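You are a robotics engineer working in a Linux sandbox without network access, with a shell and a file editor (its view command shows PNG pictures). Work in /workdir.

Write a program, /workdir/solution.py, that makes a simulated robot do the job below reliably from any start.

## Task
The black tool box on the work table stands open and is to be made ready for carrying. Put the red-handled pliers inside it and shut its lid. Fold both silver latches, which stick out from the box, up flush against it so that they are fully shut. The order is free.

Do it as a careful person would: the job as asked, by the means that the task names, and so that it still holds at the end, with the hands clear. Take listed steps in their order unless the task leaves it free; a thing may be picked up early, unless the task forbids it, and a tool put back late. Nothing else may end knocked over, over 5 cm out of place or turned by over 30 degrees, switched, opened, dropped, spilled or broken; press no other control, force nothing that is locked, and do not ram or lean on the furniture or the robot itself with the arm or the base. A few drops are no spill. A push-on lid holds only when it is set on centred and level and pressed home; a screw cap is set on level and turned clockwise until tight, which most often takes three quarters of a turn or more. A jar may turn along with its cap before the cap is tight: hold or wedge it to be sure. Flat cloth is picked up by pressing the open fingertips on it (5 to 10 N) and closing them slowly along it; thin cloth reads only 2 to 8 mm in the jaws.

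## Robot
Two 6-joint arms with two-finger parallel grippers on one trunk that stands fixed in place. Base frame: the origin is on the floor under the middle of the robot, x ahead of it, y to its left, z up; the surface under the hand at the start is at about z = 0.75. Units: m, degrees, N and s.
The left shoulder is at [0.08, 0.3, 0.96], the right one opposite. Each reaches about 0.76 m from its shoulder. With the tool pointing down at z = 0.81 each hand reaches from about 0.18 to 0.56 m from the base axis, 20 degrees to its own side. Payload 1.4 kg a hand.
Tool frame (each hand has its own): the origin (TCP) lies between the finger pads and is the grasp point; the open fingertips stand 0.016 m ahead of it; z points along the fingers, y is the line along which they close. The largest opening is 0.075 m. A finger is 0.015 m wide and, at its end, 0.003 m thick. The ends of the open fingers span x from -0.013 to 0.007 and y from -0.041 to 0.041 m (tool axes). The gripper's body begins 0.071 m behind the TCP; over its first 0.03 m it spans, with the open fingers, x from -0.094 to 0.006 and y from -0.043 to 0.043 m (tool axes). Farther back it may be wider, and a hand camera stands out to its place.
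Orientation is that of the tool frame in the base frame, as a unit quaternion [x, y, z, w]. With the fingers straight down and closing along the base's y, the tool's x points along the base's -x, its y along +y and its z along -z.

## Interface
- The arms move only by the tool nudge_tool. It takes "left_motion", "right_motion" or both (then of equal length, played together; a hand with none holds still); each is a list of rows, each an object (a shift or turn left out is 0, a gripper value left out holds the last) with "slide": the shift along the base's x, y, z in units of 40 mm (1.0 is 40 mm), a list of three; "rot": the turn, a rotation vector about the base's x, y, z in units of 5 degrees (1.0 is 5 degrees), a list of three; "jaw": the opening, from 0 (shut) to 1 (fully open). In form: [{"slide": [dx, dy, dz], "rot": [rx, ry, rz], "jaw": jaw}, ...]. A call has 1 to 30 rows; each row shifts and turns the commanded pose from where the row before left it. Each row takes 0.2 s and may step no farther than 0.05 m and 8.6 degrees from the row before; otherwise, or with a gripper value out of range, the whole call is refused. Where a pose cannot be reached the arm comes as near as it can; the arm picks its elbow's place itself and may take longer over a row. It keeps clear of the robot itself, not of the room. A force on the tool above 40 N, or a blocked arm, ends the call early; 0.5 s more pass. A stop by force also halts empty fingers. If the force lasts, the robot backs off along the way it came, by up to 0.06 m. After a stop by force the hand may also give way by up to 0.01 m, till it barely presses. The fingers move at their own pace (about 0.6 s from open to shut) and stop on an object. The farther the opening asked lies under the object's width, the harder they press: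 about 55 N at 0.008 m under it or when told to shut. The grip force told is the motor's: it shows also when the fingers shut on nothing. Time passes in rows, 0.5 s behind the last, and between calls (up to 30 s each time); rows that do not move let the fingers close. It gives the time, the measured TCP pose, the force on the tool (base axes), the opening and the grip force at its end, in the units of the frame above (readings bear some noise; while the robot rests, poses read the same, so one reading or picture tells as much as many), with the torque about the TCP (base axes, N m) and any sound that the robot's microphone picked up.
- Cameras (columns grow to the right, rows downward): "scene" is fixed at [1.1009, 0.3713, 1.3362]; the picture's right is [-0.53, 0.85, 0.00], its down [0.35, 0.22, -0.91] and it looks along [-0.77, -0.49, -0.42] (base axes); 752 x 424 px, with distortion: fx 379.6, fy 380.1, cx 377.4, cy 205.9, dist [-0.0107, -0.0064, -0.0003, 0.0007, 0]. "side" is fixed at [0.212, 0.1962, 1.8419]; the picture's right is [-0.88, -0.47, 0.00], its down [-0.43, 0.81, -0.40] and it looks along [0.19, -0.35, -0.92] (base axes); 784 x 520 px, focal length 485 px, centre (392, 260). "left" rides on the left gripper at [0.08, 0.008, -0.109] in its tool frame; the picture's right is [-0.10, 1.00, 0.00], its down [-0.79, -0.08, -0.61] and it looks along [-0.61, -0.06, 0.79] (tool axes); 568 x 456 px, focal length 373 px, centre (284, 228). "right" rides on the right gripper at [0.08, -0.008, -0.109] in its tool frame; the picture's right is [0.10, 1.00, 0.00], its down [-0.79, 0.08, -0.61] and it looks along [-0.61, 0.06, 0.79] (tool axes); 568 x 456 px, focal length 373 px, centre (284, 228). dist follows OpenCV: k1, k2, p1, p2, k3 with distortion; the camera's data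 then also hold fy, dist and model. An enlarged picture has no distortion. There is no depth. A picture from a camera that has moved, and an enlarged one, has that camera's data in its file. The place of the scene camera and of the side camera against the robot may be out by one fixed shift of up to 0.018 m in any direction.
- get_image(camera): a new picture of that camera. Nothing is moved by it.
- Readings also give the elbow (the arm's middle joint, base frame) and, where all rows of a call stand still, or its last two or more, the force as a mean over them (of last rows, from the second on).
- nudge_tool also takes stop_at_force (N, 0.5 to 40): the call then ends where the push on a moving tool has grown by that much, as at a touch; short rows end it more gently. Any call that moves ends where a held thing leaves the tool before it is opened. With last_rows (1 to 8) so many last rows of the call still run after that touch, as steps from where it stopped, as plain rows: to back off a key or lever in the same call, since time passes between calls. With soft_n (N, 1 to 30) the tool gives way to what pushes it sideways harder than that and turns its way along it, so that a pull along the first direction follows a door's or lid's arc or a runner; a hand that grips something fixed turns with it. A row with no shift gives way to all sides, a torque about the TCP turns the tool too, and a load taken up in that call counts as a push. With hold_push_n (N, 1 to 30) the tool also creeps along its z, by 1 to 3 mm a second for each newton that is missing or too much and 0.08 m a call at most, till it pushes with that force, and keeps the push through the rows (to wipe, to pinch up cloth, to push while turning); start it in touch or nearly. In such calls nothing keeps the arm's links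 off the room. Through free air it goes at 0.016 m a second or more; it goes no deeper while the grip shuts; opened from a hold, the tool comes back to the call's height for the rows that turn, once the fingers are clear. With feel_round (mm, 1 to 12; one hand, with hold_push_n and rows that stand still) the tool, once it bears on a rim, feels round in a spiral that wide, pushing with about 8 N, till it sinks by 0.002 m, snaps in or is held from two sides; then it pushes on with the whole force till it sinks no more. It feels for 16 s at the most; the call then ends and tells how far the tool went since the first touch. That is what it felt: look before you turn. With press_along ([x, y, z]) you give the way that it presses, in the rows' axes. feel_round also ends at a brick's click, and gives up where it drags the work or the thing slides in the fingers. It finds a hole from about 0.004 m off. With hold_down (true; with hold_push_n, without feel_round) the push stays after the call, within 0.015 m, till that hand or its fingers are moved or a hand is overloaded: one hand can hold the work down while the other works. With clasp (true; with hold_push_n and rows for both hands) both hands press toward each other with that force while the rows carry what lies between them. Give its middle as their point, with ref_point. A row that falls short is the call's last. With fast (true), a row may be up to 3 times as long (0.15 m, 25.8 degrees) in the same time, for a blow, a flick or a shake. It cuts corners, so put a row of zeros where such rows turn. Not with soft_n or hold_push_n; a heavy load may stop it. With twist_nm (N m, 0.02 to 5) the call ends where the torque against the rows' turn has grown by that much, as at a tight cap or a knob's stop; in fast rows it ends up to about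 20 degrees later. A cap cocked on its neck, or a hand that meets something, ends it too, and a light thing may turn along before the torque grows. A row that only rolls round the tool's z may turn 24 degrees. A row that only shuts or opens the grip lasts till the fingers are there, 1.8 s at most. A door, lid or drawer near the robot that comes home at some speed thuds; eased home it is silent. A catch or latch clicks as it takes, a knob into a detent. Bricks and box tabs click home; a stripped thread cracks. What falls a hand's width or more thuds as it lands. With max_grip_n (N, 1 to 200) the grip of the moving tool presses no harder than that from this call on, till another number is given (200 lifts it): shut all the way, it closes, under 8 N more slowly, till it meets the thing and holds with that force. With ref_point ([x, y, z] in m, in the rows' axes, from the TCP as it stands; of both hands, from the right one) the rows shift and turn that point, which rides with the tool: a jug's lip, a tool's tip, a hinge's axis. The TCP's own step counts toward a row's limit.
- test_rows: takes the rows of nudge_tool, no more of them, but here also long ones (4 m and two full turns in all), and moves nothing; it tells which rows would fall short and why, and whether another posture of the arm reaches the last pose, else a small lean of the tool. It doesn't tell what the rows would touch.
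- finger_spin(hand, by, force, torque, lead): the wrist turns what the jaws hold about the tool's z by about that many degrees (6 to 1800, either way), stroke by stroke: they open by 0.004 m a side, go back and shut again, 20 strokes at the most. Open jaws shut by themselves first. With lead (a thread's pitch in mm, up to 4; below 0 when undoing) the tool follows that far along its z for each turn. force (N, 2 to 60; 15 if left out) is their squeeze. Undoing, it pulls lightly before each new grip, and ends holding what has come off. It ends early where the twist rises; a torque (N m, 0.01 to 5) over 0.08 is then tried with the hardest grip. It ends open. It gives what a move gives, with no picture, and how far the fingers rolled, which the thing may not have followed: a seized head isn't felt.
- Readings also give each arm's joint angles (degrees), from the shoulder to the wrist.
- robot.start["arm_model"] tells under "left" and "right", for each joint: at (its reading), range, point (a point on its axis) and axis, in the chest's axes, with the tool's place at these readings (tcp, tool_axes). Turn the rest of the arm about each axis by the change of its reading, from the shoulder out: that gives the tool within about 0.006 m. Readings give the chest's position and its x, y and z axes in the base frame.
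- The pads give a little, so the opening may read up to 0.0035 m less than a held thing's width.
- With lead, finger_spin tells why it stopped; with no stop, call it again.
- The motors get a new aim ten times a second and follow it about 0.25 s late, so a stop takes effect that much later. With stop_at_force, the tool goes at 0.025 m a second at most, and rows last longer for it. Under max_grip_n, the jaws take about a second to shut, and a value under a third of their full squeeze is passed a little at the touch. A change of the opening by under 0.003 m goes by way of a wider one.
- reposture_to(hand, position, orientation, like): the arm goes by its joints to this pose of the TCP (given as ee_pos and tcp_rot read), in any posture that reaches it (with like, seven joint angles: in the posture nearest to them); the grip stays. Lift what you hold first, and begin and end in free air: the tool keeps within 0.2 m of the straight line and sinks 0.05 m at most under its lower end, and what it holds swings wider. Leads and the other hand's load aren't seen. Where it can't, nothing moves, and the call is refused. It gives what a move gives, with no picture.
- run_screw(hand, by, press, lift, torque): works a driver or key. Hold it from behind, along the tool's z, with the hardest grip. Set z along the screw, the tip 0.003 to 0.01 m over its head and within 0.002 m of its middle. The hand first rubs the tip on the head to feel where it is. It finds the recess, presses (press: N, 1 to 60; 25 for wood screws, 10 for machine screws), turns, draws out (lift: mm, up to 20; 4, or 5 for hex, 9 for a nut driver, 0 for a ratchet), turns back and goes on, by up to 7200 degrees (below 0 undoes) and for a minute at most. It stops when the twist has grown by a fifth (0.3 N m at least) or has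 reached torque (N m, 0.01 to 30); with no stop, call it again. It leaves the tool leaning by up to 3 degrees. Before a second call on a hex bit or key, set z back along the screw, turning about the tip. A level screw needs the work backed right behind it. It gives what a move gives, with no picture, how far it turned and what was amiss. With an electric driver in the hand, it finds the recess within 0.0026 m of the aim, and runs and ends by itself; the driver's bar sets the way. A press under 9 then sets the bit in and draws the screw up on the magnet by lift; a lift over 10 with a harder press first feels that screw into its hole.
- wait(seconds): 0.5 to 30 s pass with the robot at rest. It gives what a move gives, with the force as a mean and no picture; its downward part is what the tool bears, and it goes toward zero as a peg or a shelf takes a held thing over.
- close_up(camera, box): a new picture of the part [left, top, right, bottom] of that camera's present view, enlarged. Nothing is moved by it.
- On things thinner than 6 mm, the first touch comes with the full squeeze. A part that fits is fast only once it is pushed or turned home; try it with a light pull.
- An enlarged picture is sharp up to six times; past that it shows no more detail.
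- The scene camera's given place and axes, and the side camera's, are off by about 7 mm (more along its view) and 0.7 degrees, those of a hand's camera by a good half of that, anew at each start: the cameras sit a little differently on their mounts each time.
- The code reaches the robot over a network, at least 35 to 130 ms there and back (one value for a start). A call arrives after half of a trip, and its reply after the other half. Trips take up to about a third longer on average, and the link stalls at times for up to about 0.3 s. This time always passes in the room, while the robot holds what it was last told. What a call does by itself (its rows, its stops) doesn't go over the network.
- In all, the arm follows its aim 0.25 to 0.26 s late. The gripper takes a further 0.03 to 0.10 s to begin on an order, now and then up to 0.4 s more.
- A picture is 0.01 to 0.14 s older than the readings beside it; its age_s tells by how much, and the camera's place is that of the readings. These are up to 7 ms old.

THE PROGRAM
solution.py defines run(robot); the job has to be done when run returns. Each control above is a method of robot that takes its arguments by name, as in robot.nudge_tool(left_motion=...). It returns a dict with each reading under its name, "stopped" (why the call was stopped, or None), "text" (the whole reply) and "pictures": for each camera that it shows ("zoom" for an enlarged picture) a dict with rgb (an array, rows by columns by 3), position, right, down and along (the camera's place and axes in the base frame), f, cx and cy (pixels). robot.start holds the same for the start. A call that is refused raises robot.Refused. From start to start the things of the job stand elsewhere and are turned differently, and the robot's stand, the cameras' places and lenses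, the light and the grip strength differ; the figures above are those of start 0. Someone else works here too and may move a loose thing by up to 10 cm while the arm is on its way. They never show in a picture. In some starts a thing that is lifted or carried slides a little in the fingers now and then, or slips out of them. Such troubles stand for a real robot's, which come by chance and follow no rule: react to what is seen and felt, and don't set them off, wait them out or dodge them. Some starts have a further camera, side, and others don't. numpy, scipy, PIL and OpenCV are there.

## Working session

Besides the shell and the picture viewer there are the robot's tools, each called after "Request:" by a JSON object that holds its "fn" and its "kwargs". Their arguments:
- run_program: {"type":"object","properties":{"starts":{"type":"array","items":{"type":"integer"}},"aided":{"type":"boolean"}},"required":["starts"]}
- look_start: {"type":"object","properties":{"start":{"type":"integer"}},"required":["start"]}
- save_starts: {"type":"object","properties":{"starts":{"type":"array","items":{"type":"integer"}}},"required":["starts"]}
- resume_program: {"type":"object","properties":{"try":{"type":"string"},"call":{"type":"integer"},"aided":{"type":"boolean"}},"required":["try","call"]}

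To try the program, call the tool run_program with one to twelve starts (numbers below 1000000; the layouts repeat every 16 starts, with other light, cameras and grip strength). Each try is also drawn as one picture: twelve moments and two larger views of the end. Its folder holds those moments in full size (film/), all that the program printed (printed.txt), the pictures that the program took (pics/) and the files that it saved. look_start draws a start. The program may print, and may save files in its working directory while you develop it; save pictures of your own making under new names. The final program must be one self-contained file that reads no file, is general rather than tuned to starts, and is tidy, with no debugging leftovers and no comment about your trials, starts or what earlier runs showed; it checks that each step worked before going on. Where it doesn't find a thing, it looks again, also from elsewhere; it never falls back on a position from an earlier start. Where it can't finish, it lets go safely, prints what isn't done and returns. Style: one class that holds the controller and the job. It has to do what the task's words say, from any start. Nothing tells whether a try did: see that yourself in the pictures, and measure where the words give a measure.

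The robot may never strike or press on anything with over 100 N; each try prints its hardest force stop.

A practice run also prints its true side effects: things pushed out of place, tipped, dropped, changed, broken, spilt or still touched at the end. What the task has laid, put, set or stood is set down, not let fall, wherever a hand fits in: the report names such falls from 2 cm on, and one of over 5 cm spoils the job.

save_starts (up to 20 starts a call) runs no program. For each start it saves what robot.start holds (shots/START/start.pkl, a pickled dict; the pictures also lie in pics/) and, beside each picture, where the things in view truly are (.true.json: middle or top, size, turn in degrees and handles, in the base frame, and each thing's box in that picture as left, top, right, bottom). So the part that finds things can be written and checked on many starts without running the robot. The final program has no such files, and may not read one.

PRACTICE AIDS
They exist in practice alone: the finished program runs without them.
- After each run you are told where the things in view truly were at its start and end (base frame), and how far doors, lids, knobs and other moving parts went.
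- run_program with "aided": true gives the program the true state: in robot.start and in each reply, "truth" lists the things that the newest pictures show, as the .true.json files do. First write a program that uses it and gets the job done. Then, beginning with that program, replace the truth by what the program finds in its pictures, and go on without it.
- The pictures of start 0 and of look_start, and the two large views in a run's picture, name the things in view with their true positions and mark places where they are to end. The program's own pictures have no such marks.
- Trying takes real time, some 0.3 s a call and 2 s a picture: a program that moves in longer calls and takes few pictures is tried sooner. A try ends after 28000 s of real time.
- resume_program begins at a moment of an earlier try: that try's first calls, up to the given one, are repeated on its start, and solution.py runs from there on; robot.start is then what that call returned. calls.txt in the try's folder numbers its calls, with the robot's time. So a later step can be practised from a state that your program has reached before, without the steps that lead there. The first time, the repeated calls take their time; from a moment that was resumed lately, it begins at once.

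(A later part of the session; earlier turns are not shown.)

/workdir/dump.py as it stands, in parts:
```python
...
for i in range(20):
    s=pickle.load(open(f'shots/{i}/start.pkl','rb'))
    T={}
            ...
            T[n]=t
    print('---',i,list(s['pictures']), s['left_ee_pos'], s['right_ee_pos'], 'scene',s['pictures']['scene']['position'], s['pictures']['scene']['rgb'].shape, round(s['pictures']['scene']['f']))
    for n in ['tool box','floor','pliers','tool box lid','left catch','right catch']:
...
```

```bash
cd /workdir; mkdir -p v; cat > mont.py <<'E'
import pickle,numpy as np,cv2
for cam in ['scene','side']:
  for g in range(0,20,6):
    ims=[]
    for i in range(g,min(g+6,20)):
        s=pickle.load(open(f'shots/{i}/start.pkl','rb'))
        im=s['pictures'][cam]['rgb'][:,:,::-1].copy()
        im=cv2.resize(im,(752,424 if cam=='scene' else 500))
        cv2.putText(im,str(i),(5,25),0,0.9,(0,255,255),2)
        ims.append(im)
    while len(ims)<6: ims.append(ims[0]*0)
    cv2.imwrite(f'v/m_{cam}_{g}.jpg',np.vstack([np.hstack(ims[k:k+2]) for k in (0,2,4)]))
for i in range(20):
    s=pickle.load(open(f'shots/{i}/start.pkl','rb'))
    p=s['pictures']['side']; print(i,p['position'],p['along'],p['f'],p['rgb'].shape, s['pictures']['left']['f'], s['pictures']['left']['rgb'].shape)
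E
python3 mont.py
```

```text
0 [0.212  0.1962 1.8419] [ 0.189  -0.3519 -0.9168] 485.2 (520, 784, 3) 372.9 (456, 568, 3)
1 [0.645  0.2026 1.8728] [-0.1565 -0.2629 -0.952 ] 600.7 (520, 784, 3) 372.9 (456, 568, 3)
2 [0.3653 0.2511 1.8993] [ 0.0931 -0.3031 -0.9484] 701.8 (520, 784, 3) 372.9 (456, 568, 3)
3 [0.4094 0.2693 1.8496] [ 0.0412 -0.4038 -0.9139] 671.2 (520, 784, 3) 372.9 (456, 568, 3)
4 [0.2857 0.0759 1.9196] [ 0.2595 -0.1613 -0.9522] 500.0 (520, 784, 3) 372.9 (456, 568, 3)
5 [1.0183 0.6155 1.9616] [-0.377  -0.4727 -0.7965] 714.3 (520, 784, 3) 372.9 (456, 568, 3)
6 [ 0.5589 -0.0976  1.9156] [ 0.0087  0.145  -0.9894] 544.1 (520, 784, 3) 372.9 (456, 568, 3)
7 [ 0.1299 -0.1462  1.9348] [ 0.2287  0.1315 -0.9646] 441.5 (520, 784, 3) 372.9 (456, 568, 3)
8 [0.2713 0.1912 1.887 ] [ 0.2326 -0.2932 -0.9273] 523.9 (520, 784, 3) 372.9 (456, 568, 3)
9 [0.6416 0.2198 2.2501] [-0.103  -0.1807 -0.9781] 714.3 (520, 784, 3) 372.9 (456, 568, 3)
10 [ 0.2721 -0.0905  1.9031] [ 0.1663  0.0971 -0.9813] 469.9 (520, 784, 3) 372.9 (456, 568, 3)
11 [ 0.2316 -0.0076  1.9288] [ 0.185   0.0088 -0.9827] 435.9 (520, 784, 3) 372.9 (456, 568, 3)
12 [ 0.3574 -0.2726  1.8571] [ 0.1414  0.4017 -0.9048] 574.3 (520, 784, 3) 372.9 (456, 568, 3)
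13 [0.2135 0.0644 1.9112] [ 0.2722 -0.13   -0.9534] 473.8 (520, 784, 3) 372.9 (456, 568, 3)
14 [0.2092 0.2157 1.8864] [ 0.1745 -0.3904 -0.9039] 598.3 (520, 784, 3) 372.9 (456, 568, 3)
15 [0.2728 0.0411 1.8985] [ 0.2518 -0.0888 -0.9637] 430.6 (520, 784, 3) 372.9 (456, 568, 3)
16 [ 0.2867 -0.2279  1.8836] [ 0.1704  0.1278 -0.9771] 512.3 (520, 784, 3) 372.9 (456, 568, 3)
17 [0.4724 0.0732 1.93  ] [-0.0161 -0.1895 -0.9817] 548.4 (520, 784, 3) 372.9 (456, 568, 3)
18 [0.4222 0.345  1.8687] [ 0.0529 -0.3744 -0.9258] 688.7 (520, 784, 3) 372.9 (456, 568, 3)
19 [0.3281 0.0285 1.9112] [ 0.0844 -0.147  -0.9855] 542.3 (520, 784, 3) 372.9 (456, 568, 3)
```

View /workdir/v/m_scene_0.jpg

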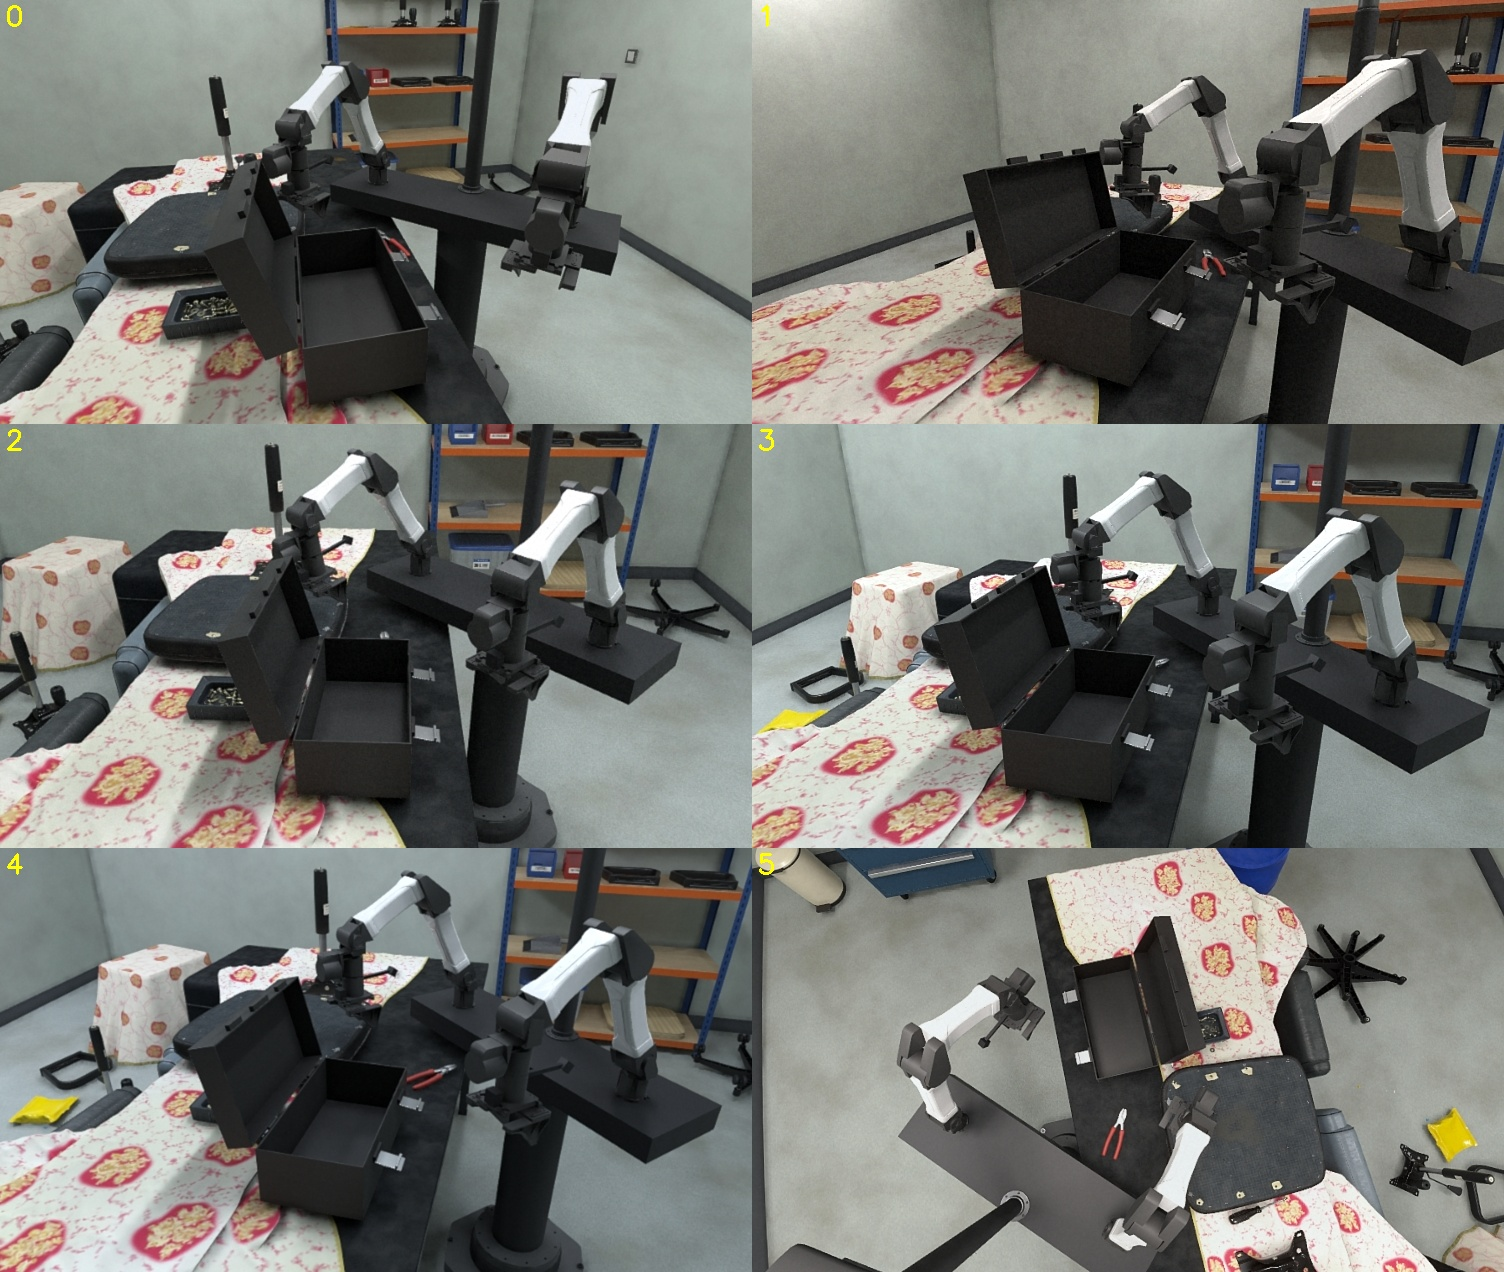

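View /workdir/v/m_side_0.jpg

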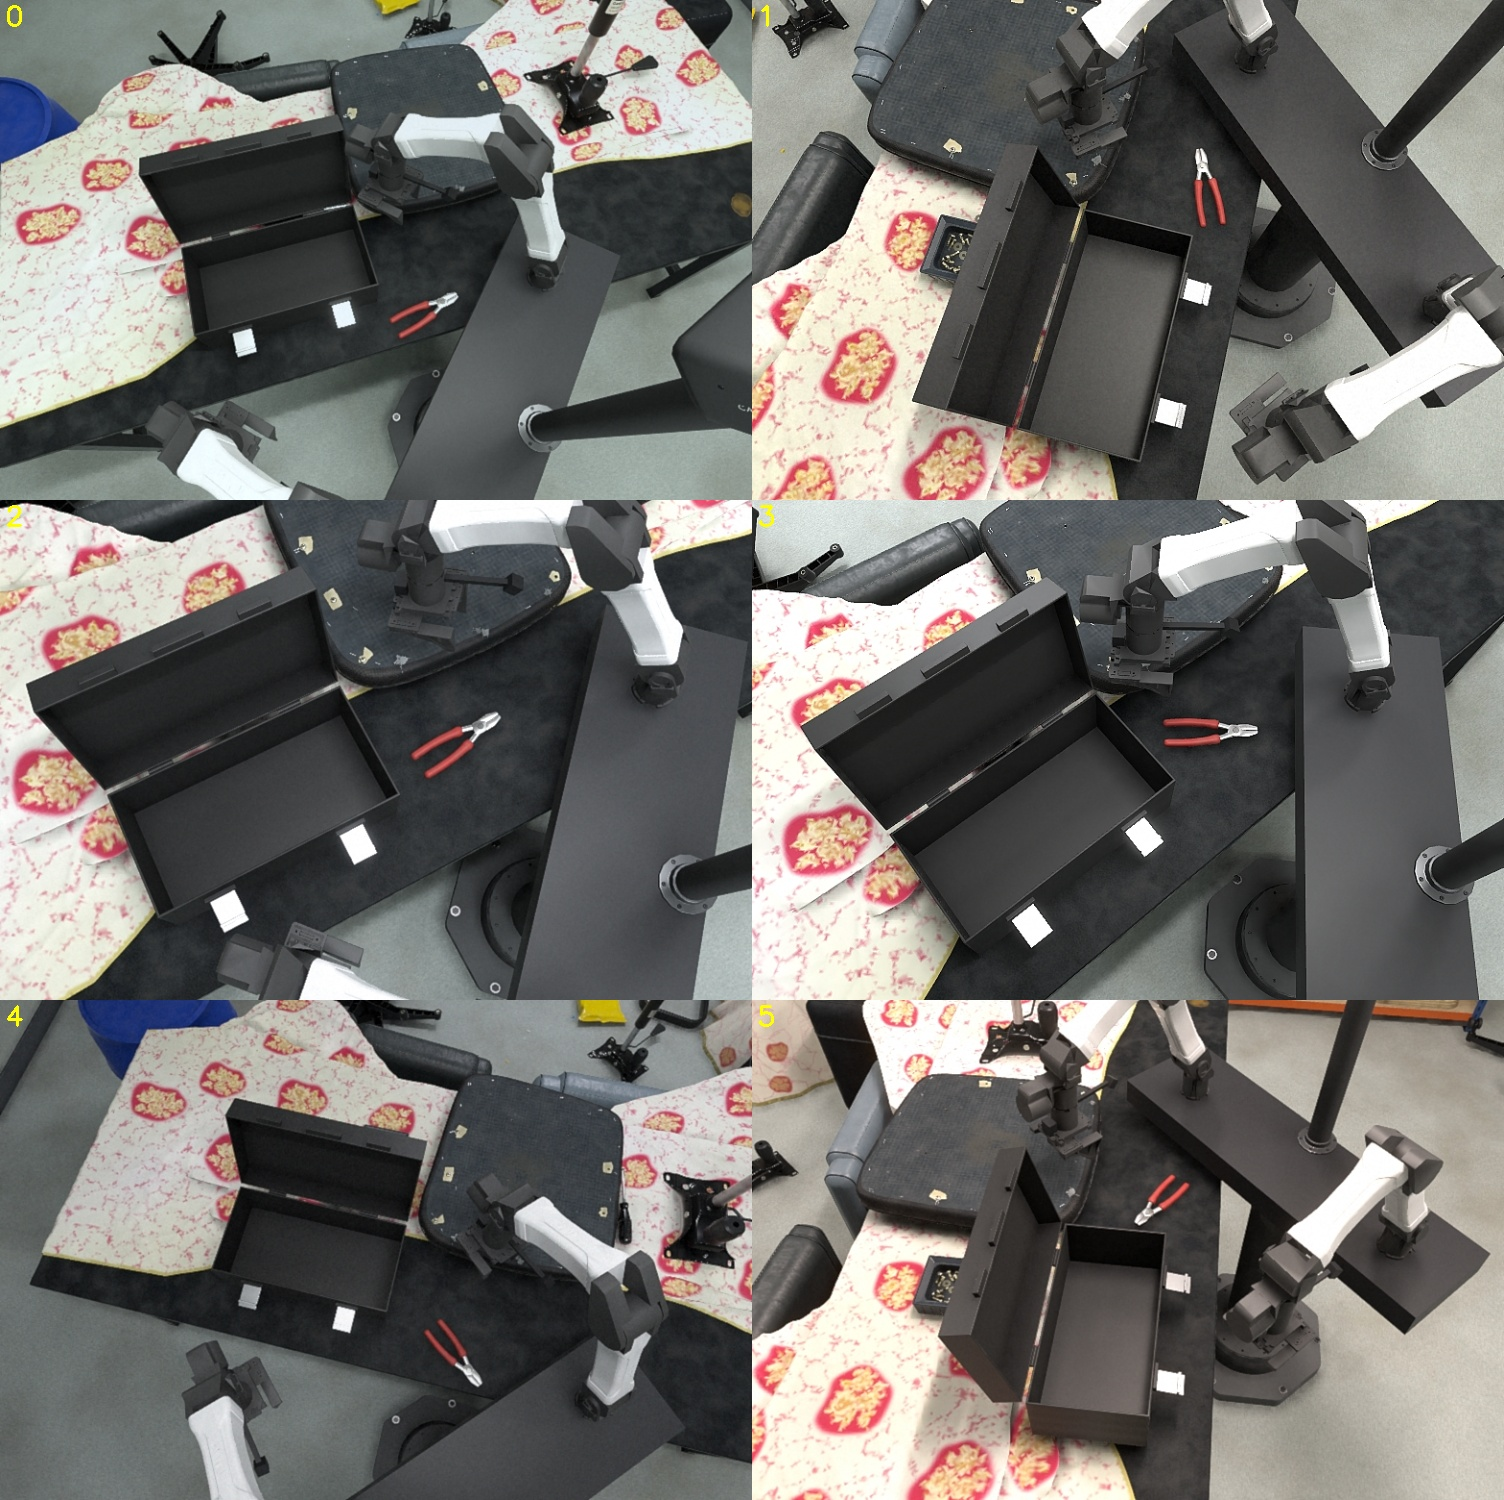

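View /workdir/v/m_scene_6.jpg

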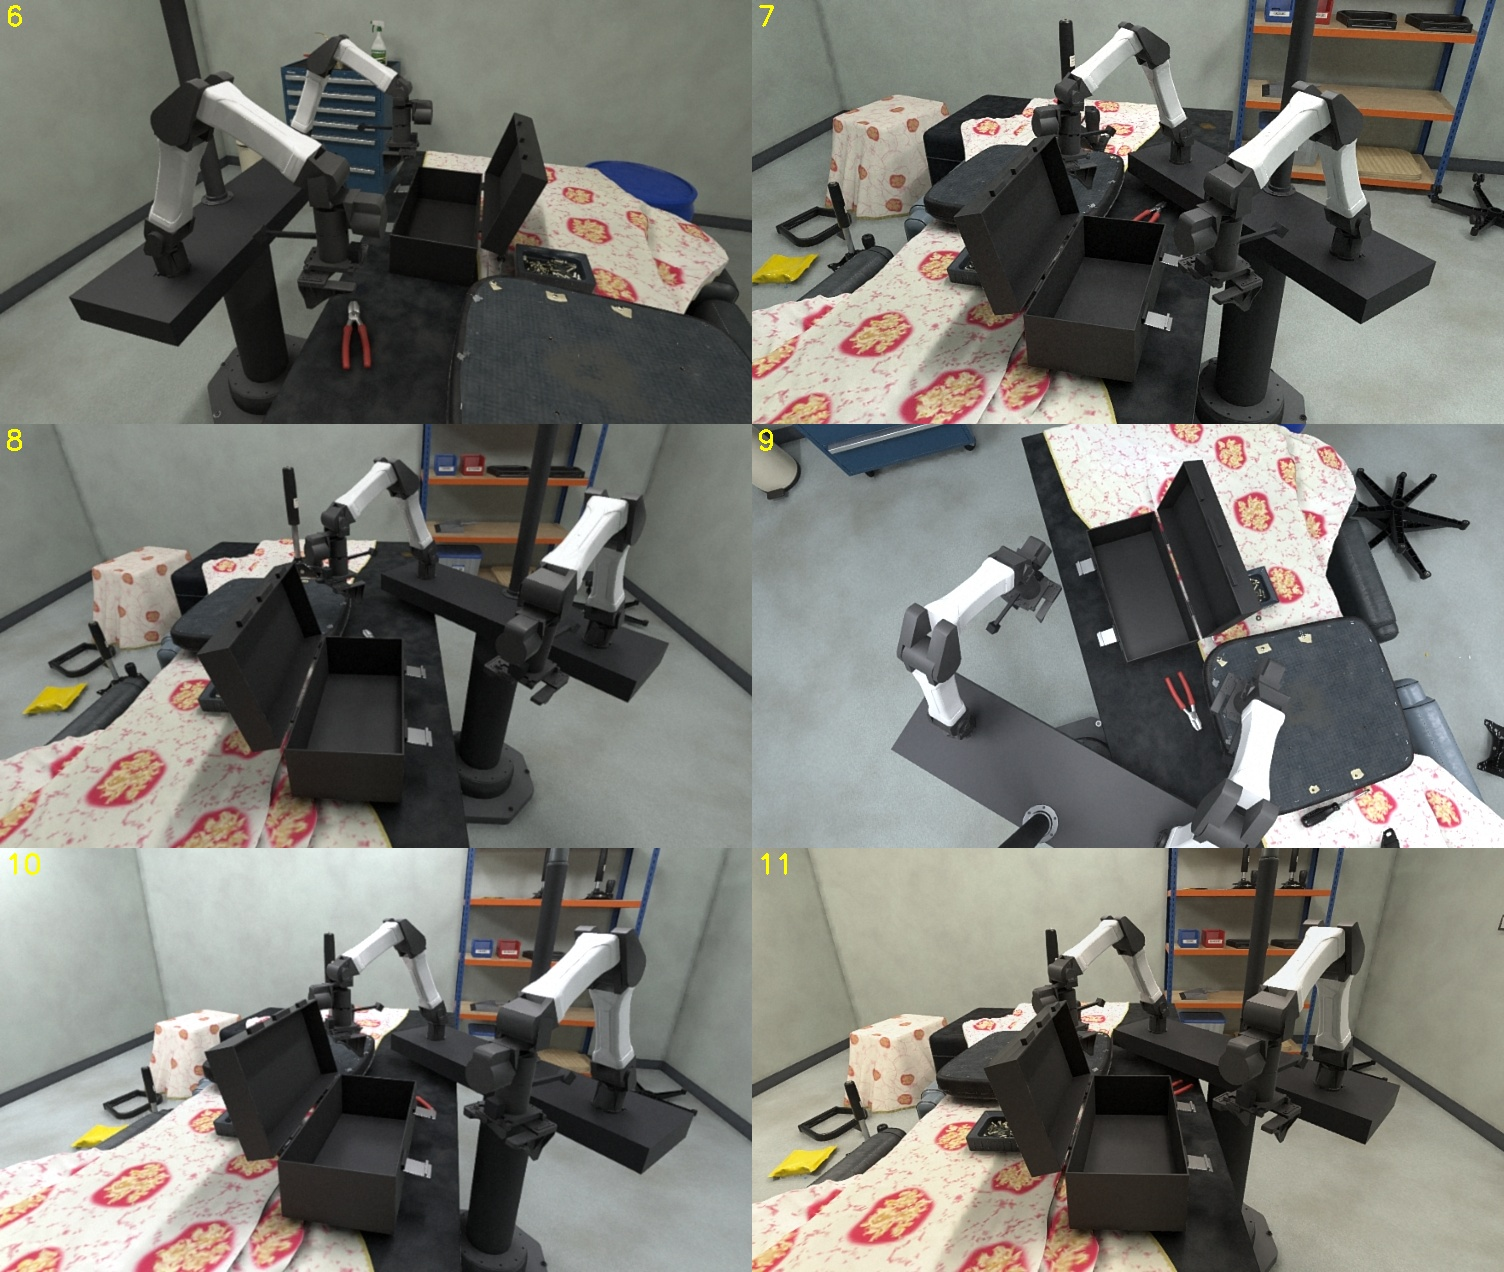

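View /workdir/v/m_side_6.jpg

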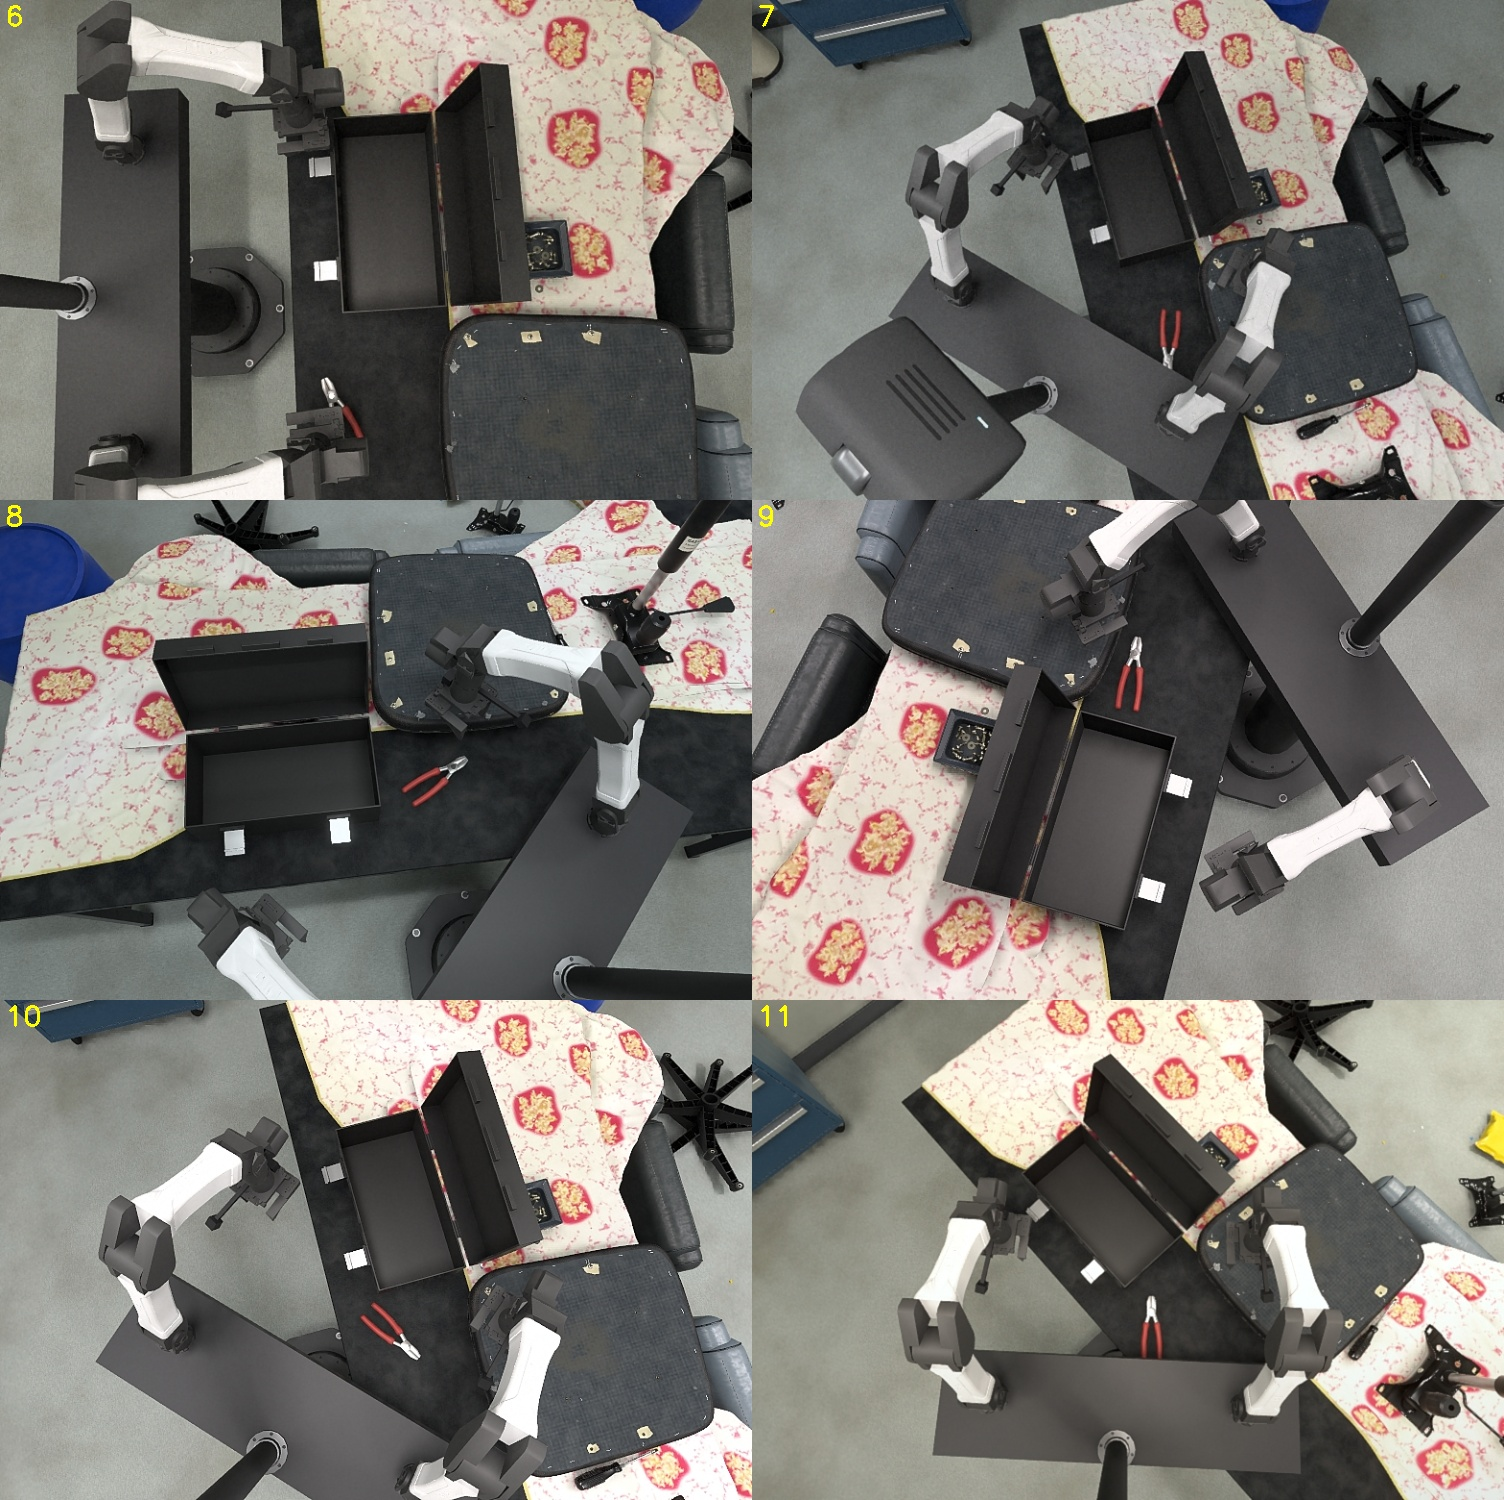

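View /workdir/v/m_scene_12.jpg

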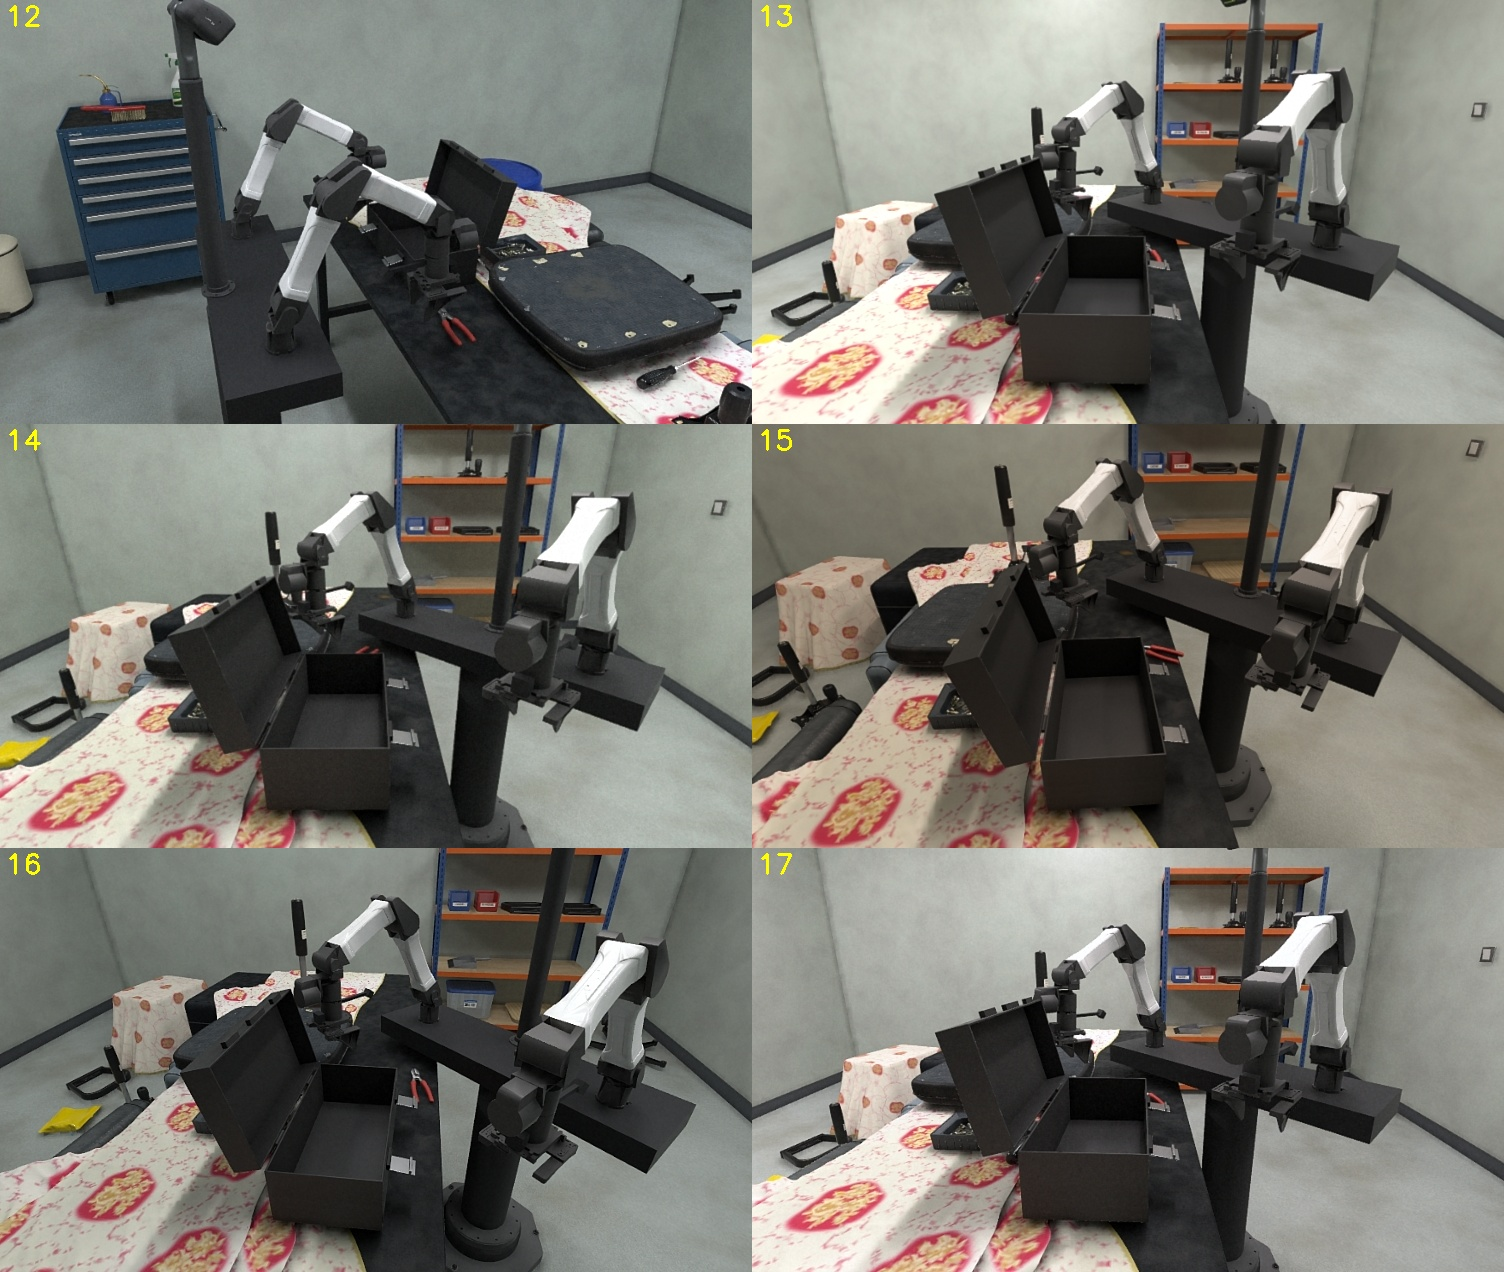

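```bash
cd /workdir; cat > solution.py <<'E'
import numpy as np, pickle
def run(robot):
    print([a for a in dir(robot) if not a.startswith('_')])
    print(robot.start.keys())
    z=lambda **k: dict(k)
    r=robot.nudge_tool(left_motion=[{"slide":[0,0,1.0]}]*4, right_motion=[{"slide":[0,0,1.0]}]*4)
    print(r['text']); print({k:(v if k not in('text','pictures') else None) for k,v in r.items() if k!='truth'}, list(r['pictures']))
    for i in range(3):
        r=robot.nudge_tool(left_motion=[{"slide":[0,0,0]}])
        print(r['left_ee_pos'],r['left_tcp_rot'],r['time_s'], list(r['pictures']))
    for i in range(4):
        r=robot.nudge_tool(left_motion=[{"slide":[0,0,0.05]}])
        print(r['left_ee_pos'],r['left_tcp_rot'],r['time_s'])
    r=robot.test_rows(left_motion=[{"slide":[10,0,0]}]); print(r)
    r=robot.test_rows(left_motion=[{"slide":[1,0,0]}]); print(r)
    r=robot.wait(seconds=0.5); print(r['text'])
    r=robot.get_image(camera='scene'); print(r['text'], r.keys())
    for cam,box in [('scene',[990,0,0,0]),]:
        pass
    S=robot.start['pictures']['scene']
    for box in ([240,140,470,400],[370,250,470,350],[200,150,380,260]):
        r=robot.close_up(camera='scene',box=box); p=r['pictures']['zoom']; print(r['text'],{k:(v.shape if k=='rgb' else v) for k,v in p.items()})
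    r=robot.close_up(camera='side',box=[410,390,500,460])
    r=robot.close_up(camera='side',box=[430,140,530,250])
E
```

```text
(no output)
```

Request:
{"fn": "run_program", "kwargs": {"starts": [1], "aided": true}}

```text
start 1: the program ran to its end; ended at 8 s after 17 calls; force stops 0; side effects: none; picture: runs/002_start1/film.png
truly, at the start (base frame, m): pliers middle [0.251, -0.137, 0.758], turned -113.0 degrees; tool box top [0.587, 0.034, 0.76], turned -135.0 degrees; tool box lid middle [0.707, -0.095, 0.975], turned to 105.0 degrees (shut 0.0, open 105.0); left catch middle [0.572, 0.201, 0.841], turned to 100.0 degrees (shut 0.0, open 100.0); right catch middle [0.417, 0.045, 0.835], turned to 100.0 degrees (shut 0.0, open 100.0); screw middle [0.502, -0.256, 0.821], turned -135.0 degrees; chair seat middle [0.502, -0.527, 0.79], turned -135.0 degrees; screw middle [0.678, -0.227, 0.769], turned 156.0 degrees; screw middle [0.684, -0.224, 0.766], turned -90.0 degrees; screw middle [0.696, -0.232, 0.771], turned -19.0 degrees; screw middle [0.705, -0.241, 0.77], turned -131.0 degrees; tool box middle [0.585, 0.033, 0.82], turned -135.0 degrees; washer middle [0.703, -0.216, 0.763], turned -75.0 degrees; screw middle [0.708, -0.216, 0.767], turned 75.0 degrees; screw middle [0.714, -0.235, 0.771], turned -158.0 degrees; screw middle [0.723, -0.26, 0.769], turned 87.0 degrees
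truly, at the end (base frame, m): pliers middle [0.251, -0.137, 0.758], turned -113.0 degrees; tool box top [0.587, 0.034, 0.76], turned -135.0 degrees; tool box lid middle [0.707, -0.095, 0.975], turned to 105.0 degrees (shut 0.0, open 105.0); left catch middle [0.572, 0.201, 0.841], turned to 100.0 degrees (shut 0.0, open 100.0); right catch middle [0.417, 0.045, 0.835], turned to 100.0 degrees (shut 0.0, open 100.0); screw middle [0.502, -0.256, 0.821], turned -135.0 degrees; screw middle [0.587, -0.351, 0.821], turned -135.0 degrees; chair seat middle [0.502, -0.527, 0.79], turned -135.0 degrees; screw middle [0.678, -0.227, 0.769], turned 156.0 degrees; screw middle [0.684, -0.224, 0.766], turned -90.0 degrees; screw middle [0.693, -0.235, 0.766], turned 174.0 degrees; screw middle [0.696, -0.232, 0.771], turned -19.0 degrees; tool box middle [0.585, 0.033, 0.82], turned -135.0 degrees; screw middle [0.705, -0.241, 0.77], turned -131.0 degrees; washer middle [0.696, -0.319, 0.751], turned -135.0 degrees; screw middle [0.708, -0.216, 0.767], turned 75.0 degrees
truly, parts that move: tool box lid turns from 0 (shut) to 105 (open) degrees: 105 at the start, 105 to 105 on the way, 105 at the end; left catch turns from 0 (shut) to 100 (open) degrees: 100 at the start, 100 to 100 on the way, 100 at the end; right catch turns from 0 (shut) to 100 (open) degrees: 100 at the start, 100 to 100 on the way, 100 at the end
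foot_top_z': [0.75, 0.89]}, {'name': 'screw', 'centre': [0.705, -0.241, 0.77], 'size': [0.011, 0.011, 0.026], 'yaw': -131.0, 'tilt': 107, 'foot_top_z': [0.76, 0.781]}, {'name': 'screw', 'centre': [0.708, -0.216, 0.767], 'size': [0.011, 0.011, 0.026], 'yaw': 75.0, 'tilt': 79, 'foot_top_z': [0.758, 0.777]}, {'name': 'washer', 'centre': [0.703, -0.216, 0.763], 'size': [0.018, 0.018, 0.002], 'yaw': -75.0, 'tilt': 0, 'foot_top_z': [0.762, 0.763]}, {'name': 'screw', 'centre': [0.714, -0.235, 0.771], 'size': [0.011, 0.011, 0.026], 'yaw': -158.0, 'tilt': 111, 'foot_top_z': [0.761, 0.781]}, {'name': 'screw', 'centre': [0.723, -0.26, 0.769], 'size': [0.011, 0.011, 0.026], 'yaw': 87.0, 'tilt': 67, 'foot_top_z': [0.758, 0.781]}], 'pictures': {}}
time_s: 8.0
left_ee_pos: [0.395, 0.3, 1.0117]
left_tcp_rot: [0.001, 1.0, -0.004, 0.003]
left_force: [-0.8, -0.4, -1.1]
left_mean force: [-1.59, 0.09, -2.08]
left_ft_torque: [0.02, -0.02, -0.08]
left_grip_width: 0.0749
left_gripper_force: 0.1
left_joint angles: [-0.2, 24.9, 0.0, 66.8, 88.0, 89.5, -0.3]
left_elbow: [0.1911, 0.2999, 1.2]
right_ee_pos: [0.3962, -0.3015, 1.0087]
right_tcp_rot: [0.001, 1.0, 0.004, 0.0]
right_force: [-4.8, 0.4, -2.2]
right_mean force: [-4.11, 0.1, -2.15]
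right_ft_torque: [-0.01, -0.04, -0.06]
right_grip_width: 0.0749
right_gripper_force: 0.0
right_joint angles: [-0.4, 25.4, 0.0, 66.8, 87.8, 89.5, -0.3]
right_elbow: [0.1931, -0.3008, 1.1988]
chest position: [-0.0001, -0.0001, 0.96]
chest axes: [[1.0, 0.0, 0.0], [0.0, 1.0, 0.0], [0.0, 0.0, 1.0]]
taken dict_keys(['stopped', 'text', 'taken', 'truth', 'pictures'])
1.61 times; it has an f, cx and cy of its own {'position': array([0.8341, 0.7276, 1.1976]), 'right': array([-0.9308,  0.3654,  0.    ]), 'down': array([ 0.092 ,  0.2343, -0.9678]), 'along': array([-0.3536, -0.9009, -0.2517]), 'f': 614.7, 'cx': 412.5, 'cy': 106.2, 'age_s': 0.037, 'rgb': (421, 752, 3)}
4.20 times; it has an f, cx and cy of its own {'position': array([0.8341, 0.7276, 1.1976]), 'right': array([-0.9308,  0.3654,  0.    ]), 'down': array([ 0.092 ,  0.2343, -0.9678]), 'along': array([-0.3536, -0.9009, -0.2517]), 'f': 1600.9, 'cx': 197.0, 'cy': -184.9, 'age_s': 0.03, 'rgb': (421, 752, 3)}
3.81 times; it has an f, cx and cy of its own {'position': array([0.8341, 0.7276, 1.1976]), 'right': array([-0.9308,  0.3654,  0.    ]), 'down': array([ 0.092 ,  0.2343, -0.9678]), 'along': array([-0.3536, -0.9009, -0.2517]), 'f': 1455.6, 'cx': 710.7, 'cy': 213.6, 'age_s': 0.023, 'rgb': (421, 752, 3)}
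```

```bash
cd /workdir; ls -R runs | head -60; cut -c1-700 runs/002_start1/printed.txt | head -70; cat runs/002_start1/calls.txt | cut -c1-200
```

```text
runs:
002_start1

runs/002_start1:
calls.txt
film
film.png
pics
printed.txt
solution.py

runs/002_start1/film:
00_0s.png
01_0s.png
02_5s.png
03_5s.png
04_5s.png
05_5s.png
06_8s.png
07_8s.png
08_8s.png
09_8s.png
10_8s.png
11_8s.png

runs/002_start1/pics:
000_left.json
000_left.png
000_right.json
000_right.png
000_scene.json
000_scene.png
000_side.json
000_side.png
013_scene.json
013_scene.png
014_zoom.json
014_zoom.png
015_zoom.json
015_zoom.png
016_zoom.json
016_zoom.png
017_zoom.json
017_zoom.png
018_zoom.json
018_zoom.png
['Refused', 'start']
dict_keys(['stopped', 'text', 'time_s', 'left_ee_pos', 'left_tcp_rot', 'left_force', 'left_ft_torque', 'left_grip_width', 'left_gripper_force', 'left_joint angles', 'left_elbow', 'right_ee_pos', 'right_tcp_rot', 'right_force', 'right_ft_torque', 'right_grip_width', 'right_gripper_force', 'right_joint angles', 'right_elbow', 'chest position', 'chest axes', 'truth', 'pictures', 'arm_model'])
time_s: 1.4
left_ee_pos: [0.3951, 0.2998, 1.0092]
left_tcp_rot: [0.001, 1.0, -0.005, 0.002]
left_force: [-4.2, 1.2, -2.5]
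left_ft_torque: [0.0, -0.03, -0.05]
left_grip_width: 0.0749
left_gripper_force: 0.1
left_joint angles: [-0.2, 24.9, 0.0, 67.3, 87.6, 89.5, -0.3]
left_elbow: [0.1911, 0.2998, 1.1992]
left hand out of reach, approached as far as the arm can: row 4 (row 4: joint 4 at its end (1 is at the shoulder); short by 0.033 m and 0.0 degrees)
right_ee_pos: [0.3959, -0.3015, 1.0085]
right_tcp_rot: [0.001, 1.0, 0.004, -0.001]
right_force: [-5.5, 0.3, -3.1]
right_ft_torque: [-0.01, 0.0, -0.04]
right_grip_width: 0.0749
right_gripper_force: 0.1
right_joint angles: [-0.4, 25.4, 0.0, 66.9, 87.8, 89.5, -0.3]
right_elbow: [0.1931, -0.3008, 1.1988]
right hand out of reach, approached as far as the arm can: row 4 (row 4: joint 4 at its end (1 is at the shoulder); short by 0.038 m and 0.0 degrees)
left joints allow a turn about the tool's z of: [120.0, -120.0]
right joints allow a turn about the tool's z of: [120.0, -120.0]
chest position: [-0.0001, -0.0001, 0.96]
chest axes: [[1.0, 0.0, 0.0], [0.0, 1.0, 0.0], [0.0, 0.0, 1.0]]
{'stopped': None, 'text': None, 'time_s': 1.4, 'left_ee_pos': [0.3951, 0.2998, 1.0092], 'left_tcp_rot': [0.001, 1.0, -0.005, 0.002], 'left_force': [-4.2, 1.2, -2.5], 'left_ft_torque': [0.0, -0.03, -0.05], 'left_grip_width': 0.0749, 'left_gripper_force': 0.1, 'left_joint angles': [-0.2, 24.9, 0.0, 67.3, 87.6, 89.5, -0.3], 'left_elbow': [0.1911, 0.2998, 1.1992], 'left hand out of reach, approached as far as the arm can': 'row 4 (row 4: joint 4 at its end (1 is at the shoulder); short by 0.033 m and 0.0 degrees)', 'right_ee_pos': [0.3959, -0.3015, 1.0085], 'right_tcp_rot': [0.001, 1.0, 0.004, -0.001], 'right_force': [-5.5, 0.3, -3.1], 'right_ft_torque': [-0.01, 0.0, -0.04], 'right_grip_width': 
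[0.3952, 0.2998, 1.0093] [0.001, 1.0, -0.005, 0.002] 2.1 []
[0.3952, 0.2998, 1.0093] [0.001, 1.0, -0.005, 0.002] 2.9 []
[0.3953, 0.2998, 1.0094] [0.001, 1.0, -0.005, 0.002] 3.7 []
[0.3955, 0.2997, 1.0111] [0.001, 1.0, -0.005, 0.003] 4.4
[0.3955, 0.2997, 1.0111] [0.001, 1.0, -0.004, 0.003] 5.2
[0.3953, 0.3, 1.0116] [0.001, 1.0, -0.004, 0.003] 6.0
[0.3949, 0.3005, 1.0117] [0.0, 1.0, -0.004, 0.003] 6.8
{'stopped': None, 'text': 'left hand would fall short: row 1 (row 1: joint 4 at its end (1 is at the shoulder); short by 0.401 m and 0.0 degrees; no clear posture reaches the last pose from here)', 'left hand would fall short': 'row 1 (row 1: joint 4 at its end (1 is at the shoulder); short by 0.401 m and 0.0 degrees; no clear posture reaches the last pose from here)', 'truth': [{'name': 'pliers', 'centre': [0.251, -0.137, 0.758], 'size': [0.173, 0.04, 0.016], 'yaw': -113.0, 'tilt': 1, 'foot_top_z': [0.748, 0.767], 'handles': [[0.274, -0.103, 0.757]]}, {'name': 'tool box', 'top': [0.587, 0.034, 0.76], 'size': [0.38, 0.188], 'yaw': -135.0}, {'name': 'tool box lid', 'centre': [0.707, -0.095, 0
{'stopped': None, 'text': 'left hand would fall short: row 1 (row 1: joint 4 at its end (1 is at the shoulder); short by 0.041 m and 0.0 degrees; no clear posture reaches the last pose from here; it does with the tool turned by [11.0, -11.0, 0.0] degrees about the base axes)', 'left hand would fall short': 'row 1 (row 1: joint 4 at its end (1 is at the shoulder); short by 0.041 m and 0.0 degrees; no clear posture reaches the last pose from here; it does with the tool turned by [11.0, -11.0, 0.0] degrees about the base axes)', 'truth': [{'name': 'pliers', 'centre': [0.251, -0.137, 0.758], 'size': [0.173, 0.04, 0.016], 'yaw': -113.0, 'tilt': 1, 'foot_top_z': [0.748, 0.767], 'handles': [[0.274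,
time_s: 8.0
left_ee_pos: [0.395, 0.3, 1.0117]
left_tcp_rot: [0.001, 1.0, -0.004, 0.003]
left_force: [-0.8, -0.4, -1.1]
left_mean force: [-1.59, 0.09, -2.08]
left_ft_torque: [0.02, -0.02, -0.08]
left_grip_width: 0.0749
left_gripper_force: 0.1
left_joint angles: [-0.2, 24.9, 0.0, 66.8, 88.0, 89.5, -0.3]
left_elbow: [0.1911, 0.2999, 1.2]
right_ee_pos: [0.3962, -0.3015, 1.0087]
right_tcp_rot: [0.001, 1.0, 0.004, 0.0]
right_force: [-4.8, 0.4, -2.2]
right_mean force: [-4.11, 0.1, -2.15]
right_ft_torque: [-0.01, -0.04, -0.06]
right_grip_width: 0.0749
right_gripper_force: 0.0
right_joint angles: [-0.4, 25.4, 0.0, 66.8, 87.8, 89.5, -0.3]
right_elbow: [0.1931, -0.3008, 1.1988]
chest position: [-0.0001, -0.0001, 0.96]
chest axes: [[1.0, 0.0, 0.0], [0.0, 1.0, 0.0], [0.0, 0.0, 1.0]]
taken dict_keys(['stopped', 'text', 'taken', 'truth', 'pictures'])
1.61 times; it has an f, cx and cy of its own {'position': array([0.8341, 0.7276, 1.1976]), 'right': array([-0.9308,  0.3654,  0.    ]), 'down': array([ 0.092 ,  0.2343, -0.9678]), 'along': array([-0.3536, -0.9009, -0.2517]), 'f': 614.7, 'cx': 412.5, 'cy': 106.2, 'age_s': 0.037, 'rgb': (421, 752, 3)}
4.20 times; it has an f, cx and cy of its own {'position': array([0.8341, 0.7276, 1.1976]), 'right': array([-0.9308,  0.3654,  0.    ]), 'down': array([ 0.092 ,  0.2343, -0.9678]), 'along': array([-0.3536, -0.9009, -0.2517]), 'f': 1600.9, 'cx': 197.0, 'cy': -184.9, 'age_s': 0.03, 'rgb': (421, 752, 3)}
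3.81 times; it has an f, cx and cy of its own {'position': array([0.8341, 0.7276, 1.1976]), 'right': array([-0.9308,  0.3654,  0.    ]), 'down': array([ 0.092 ,  0.2343, -0.9678]), 'along': array([-0.3536, -0.9009, -0.2517]), 'f': 1455.6, 'cx': 710.7, 'cy': 213.6, 'age_s': 0.023, 'rgb': (421, 752, 3)}
1 1.4 s nudge_tool
2 2.1 s nudge_tool
3 2.9 s nudge_tool
4 3.7 s nudge_tool
5 4.4 s nudge_tool
6 5.2 s nudge_tool
7 6.0 s nudge_tool
8 6.8 s nudge_tool
9 6.8 s test_rows
10 6.9 s test_rows
11 8.0 s wait
12 8.0 s get_image
13 8.1 s close_up
14 8.1 s close_up
15 8.2 s close_up
16 8.3 s close_up
17 8.3 s close_up
```

```bash
cd /workdir; cat > gm.py <<'E'
import sys,cv2,numpy as np
# gm.py out gamma cols files...
out,g,cols=sys.argv[1],float(sys.argv[2]),int(sys.argv[3])
ims=[cv2.imread(f) for f in sys.argv[4:]]
H=max(i.shape[0] for i in ims);W=max(i.shape[1] for i in ims)
o=[]
for f,i in zip(sys.argv[4:],ims):
    c=np.zeros((H,W,3),np.uint8); c[:i.shape[0],:i.shape[1]]=(255*(i/255.)**g).astype(np.uint8)
    cv2.putText(c,f.split('/')[-1][:-4],(4,16),0,0.5,(0,255,255),1); o.append(c)
while len(o)%cols: o.append(o[0]*0)
cv2.imwrite(out,np.vstack([np.hstack(o[k:k+cols]) for k in range(0,len(o),cols)]),[cv2.IMWRITE_JPEG_QUALITY,90])
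E
python3 gm.py v/a.jpg 0.6 2 runs/002_start1/pics/01{5,6,7,8}_zoom.png
```

```text
(no output)
```

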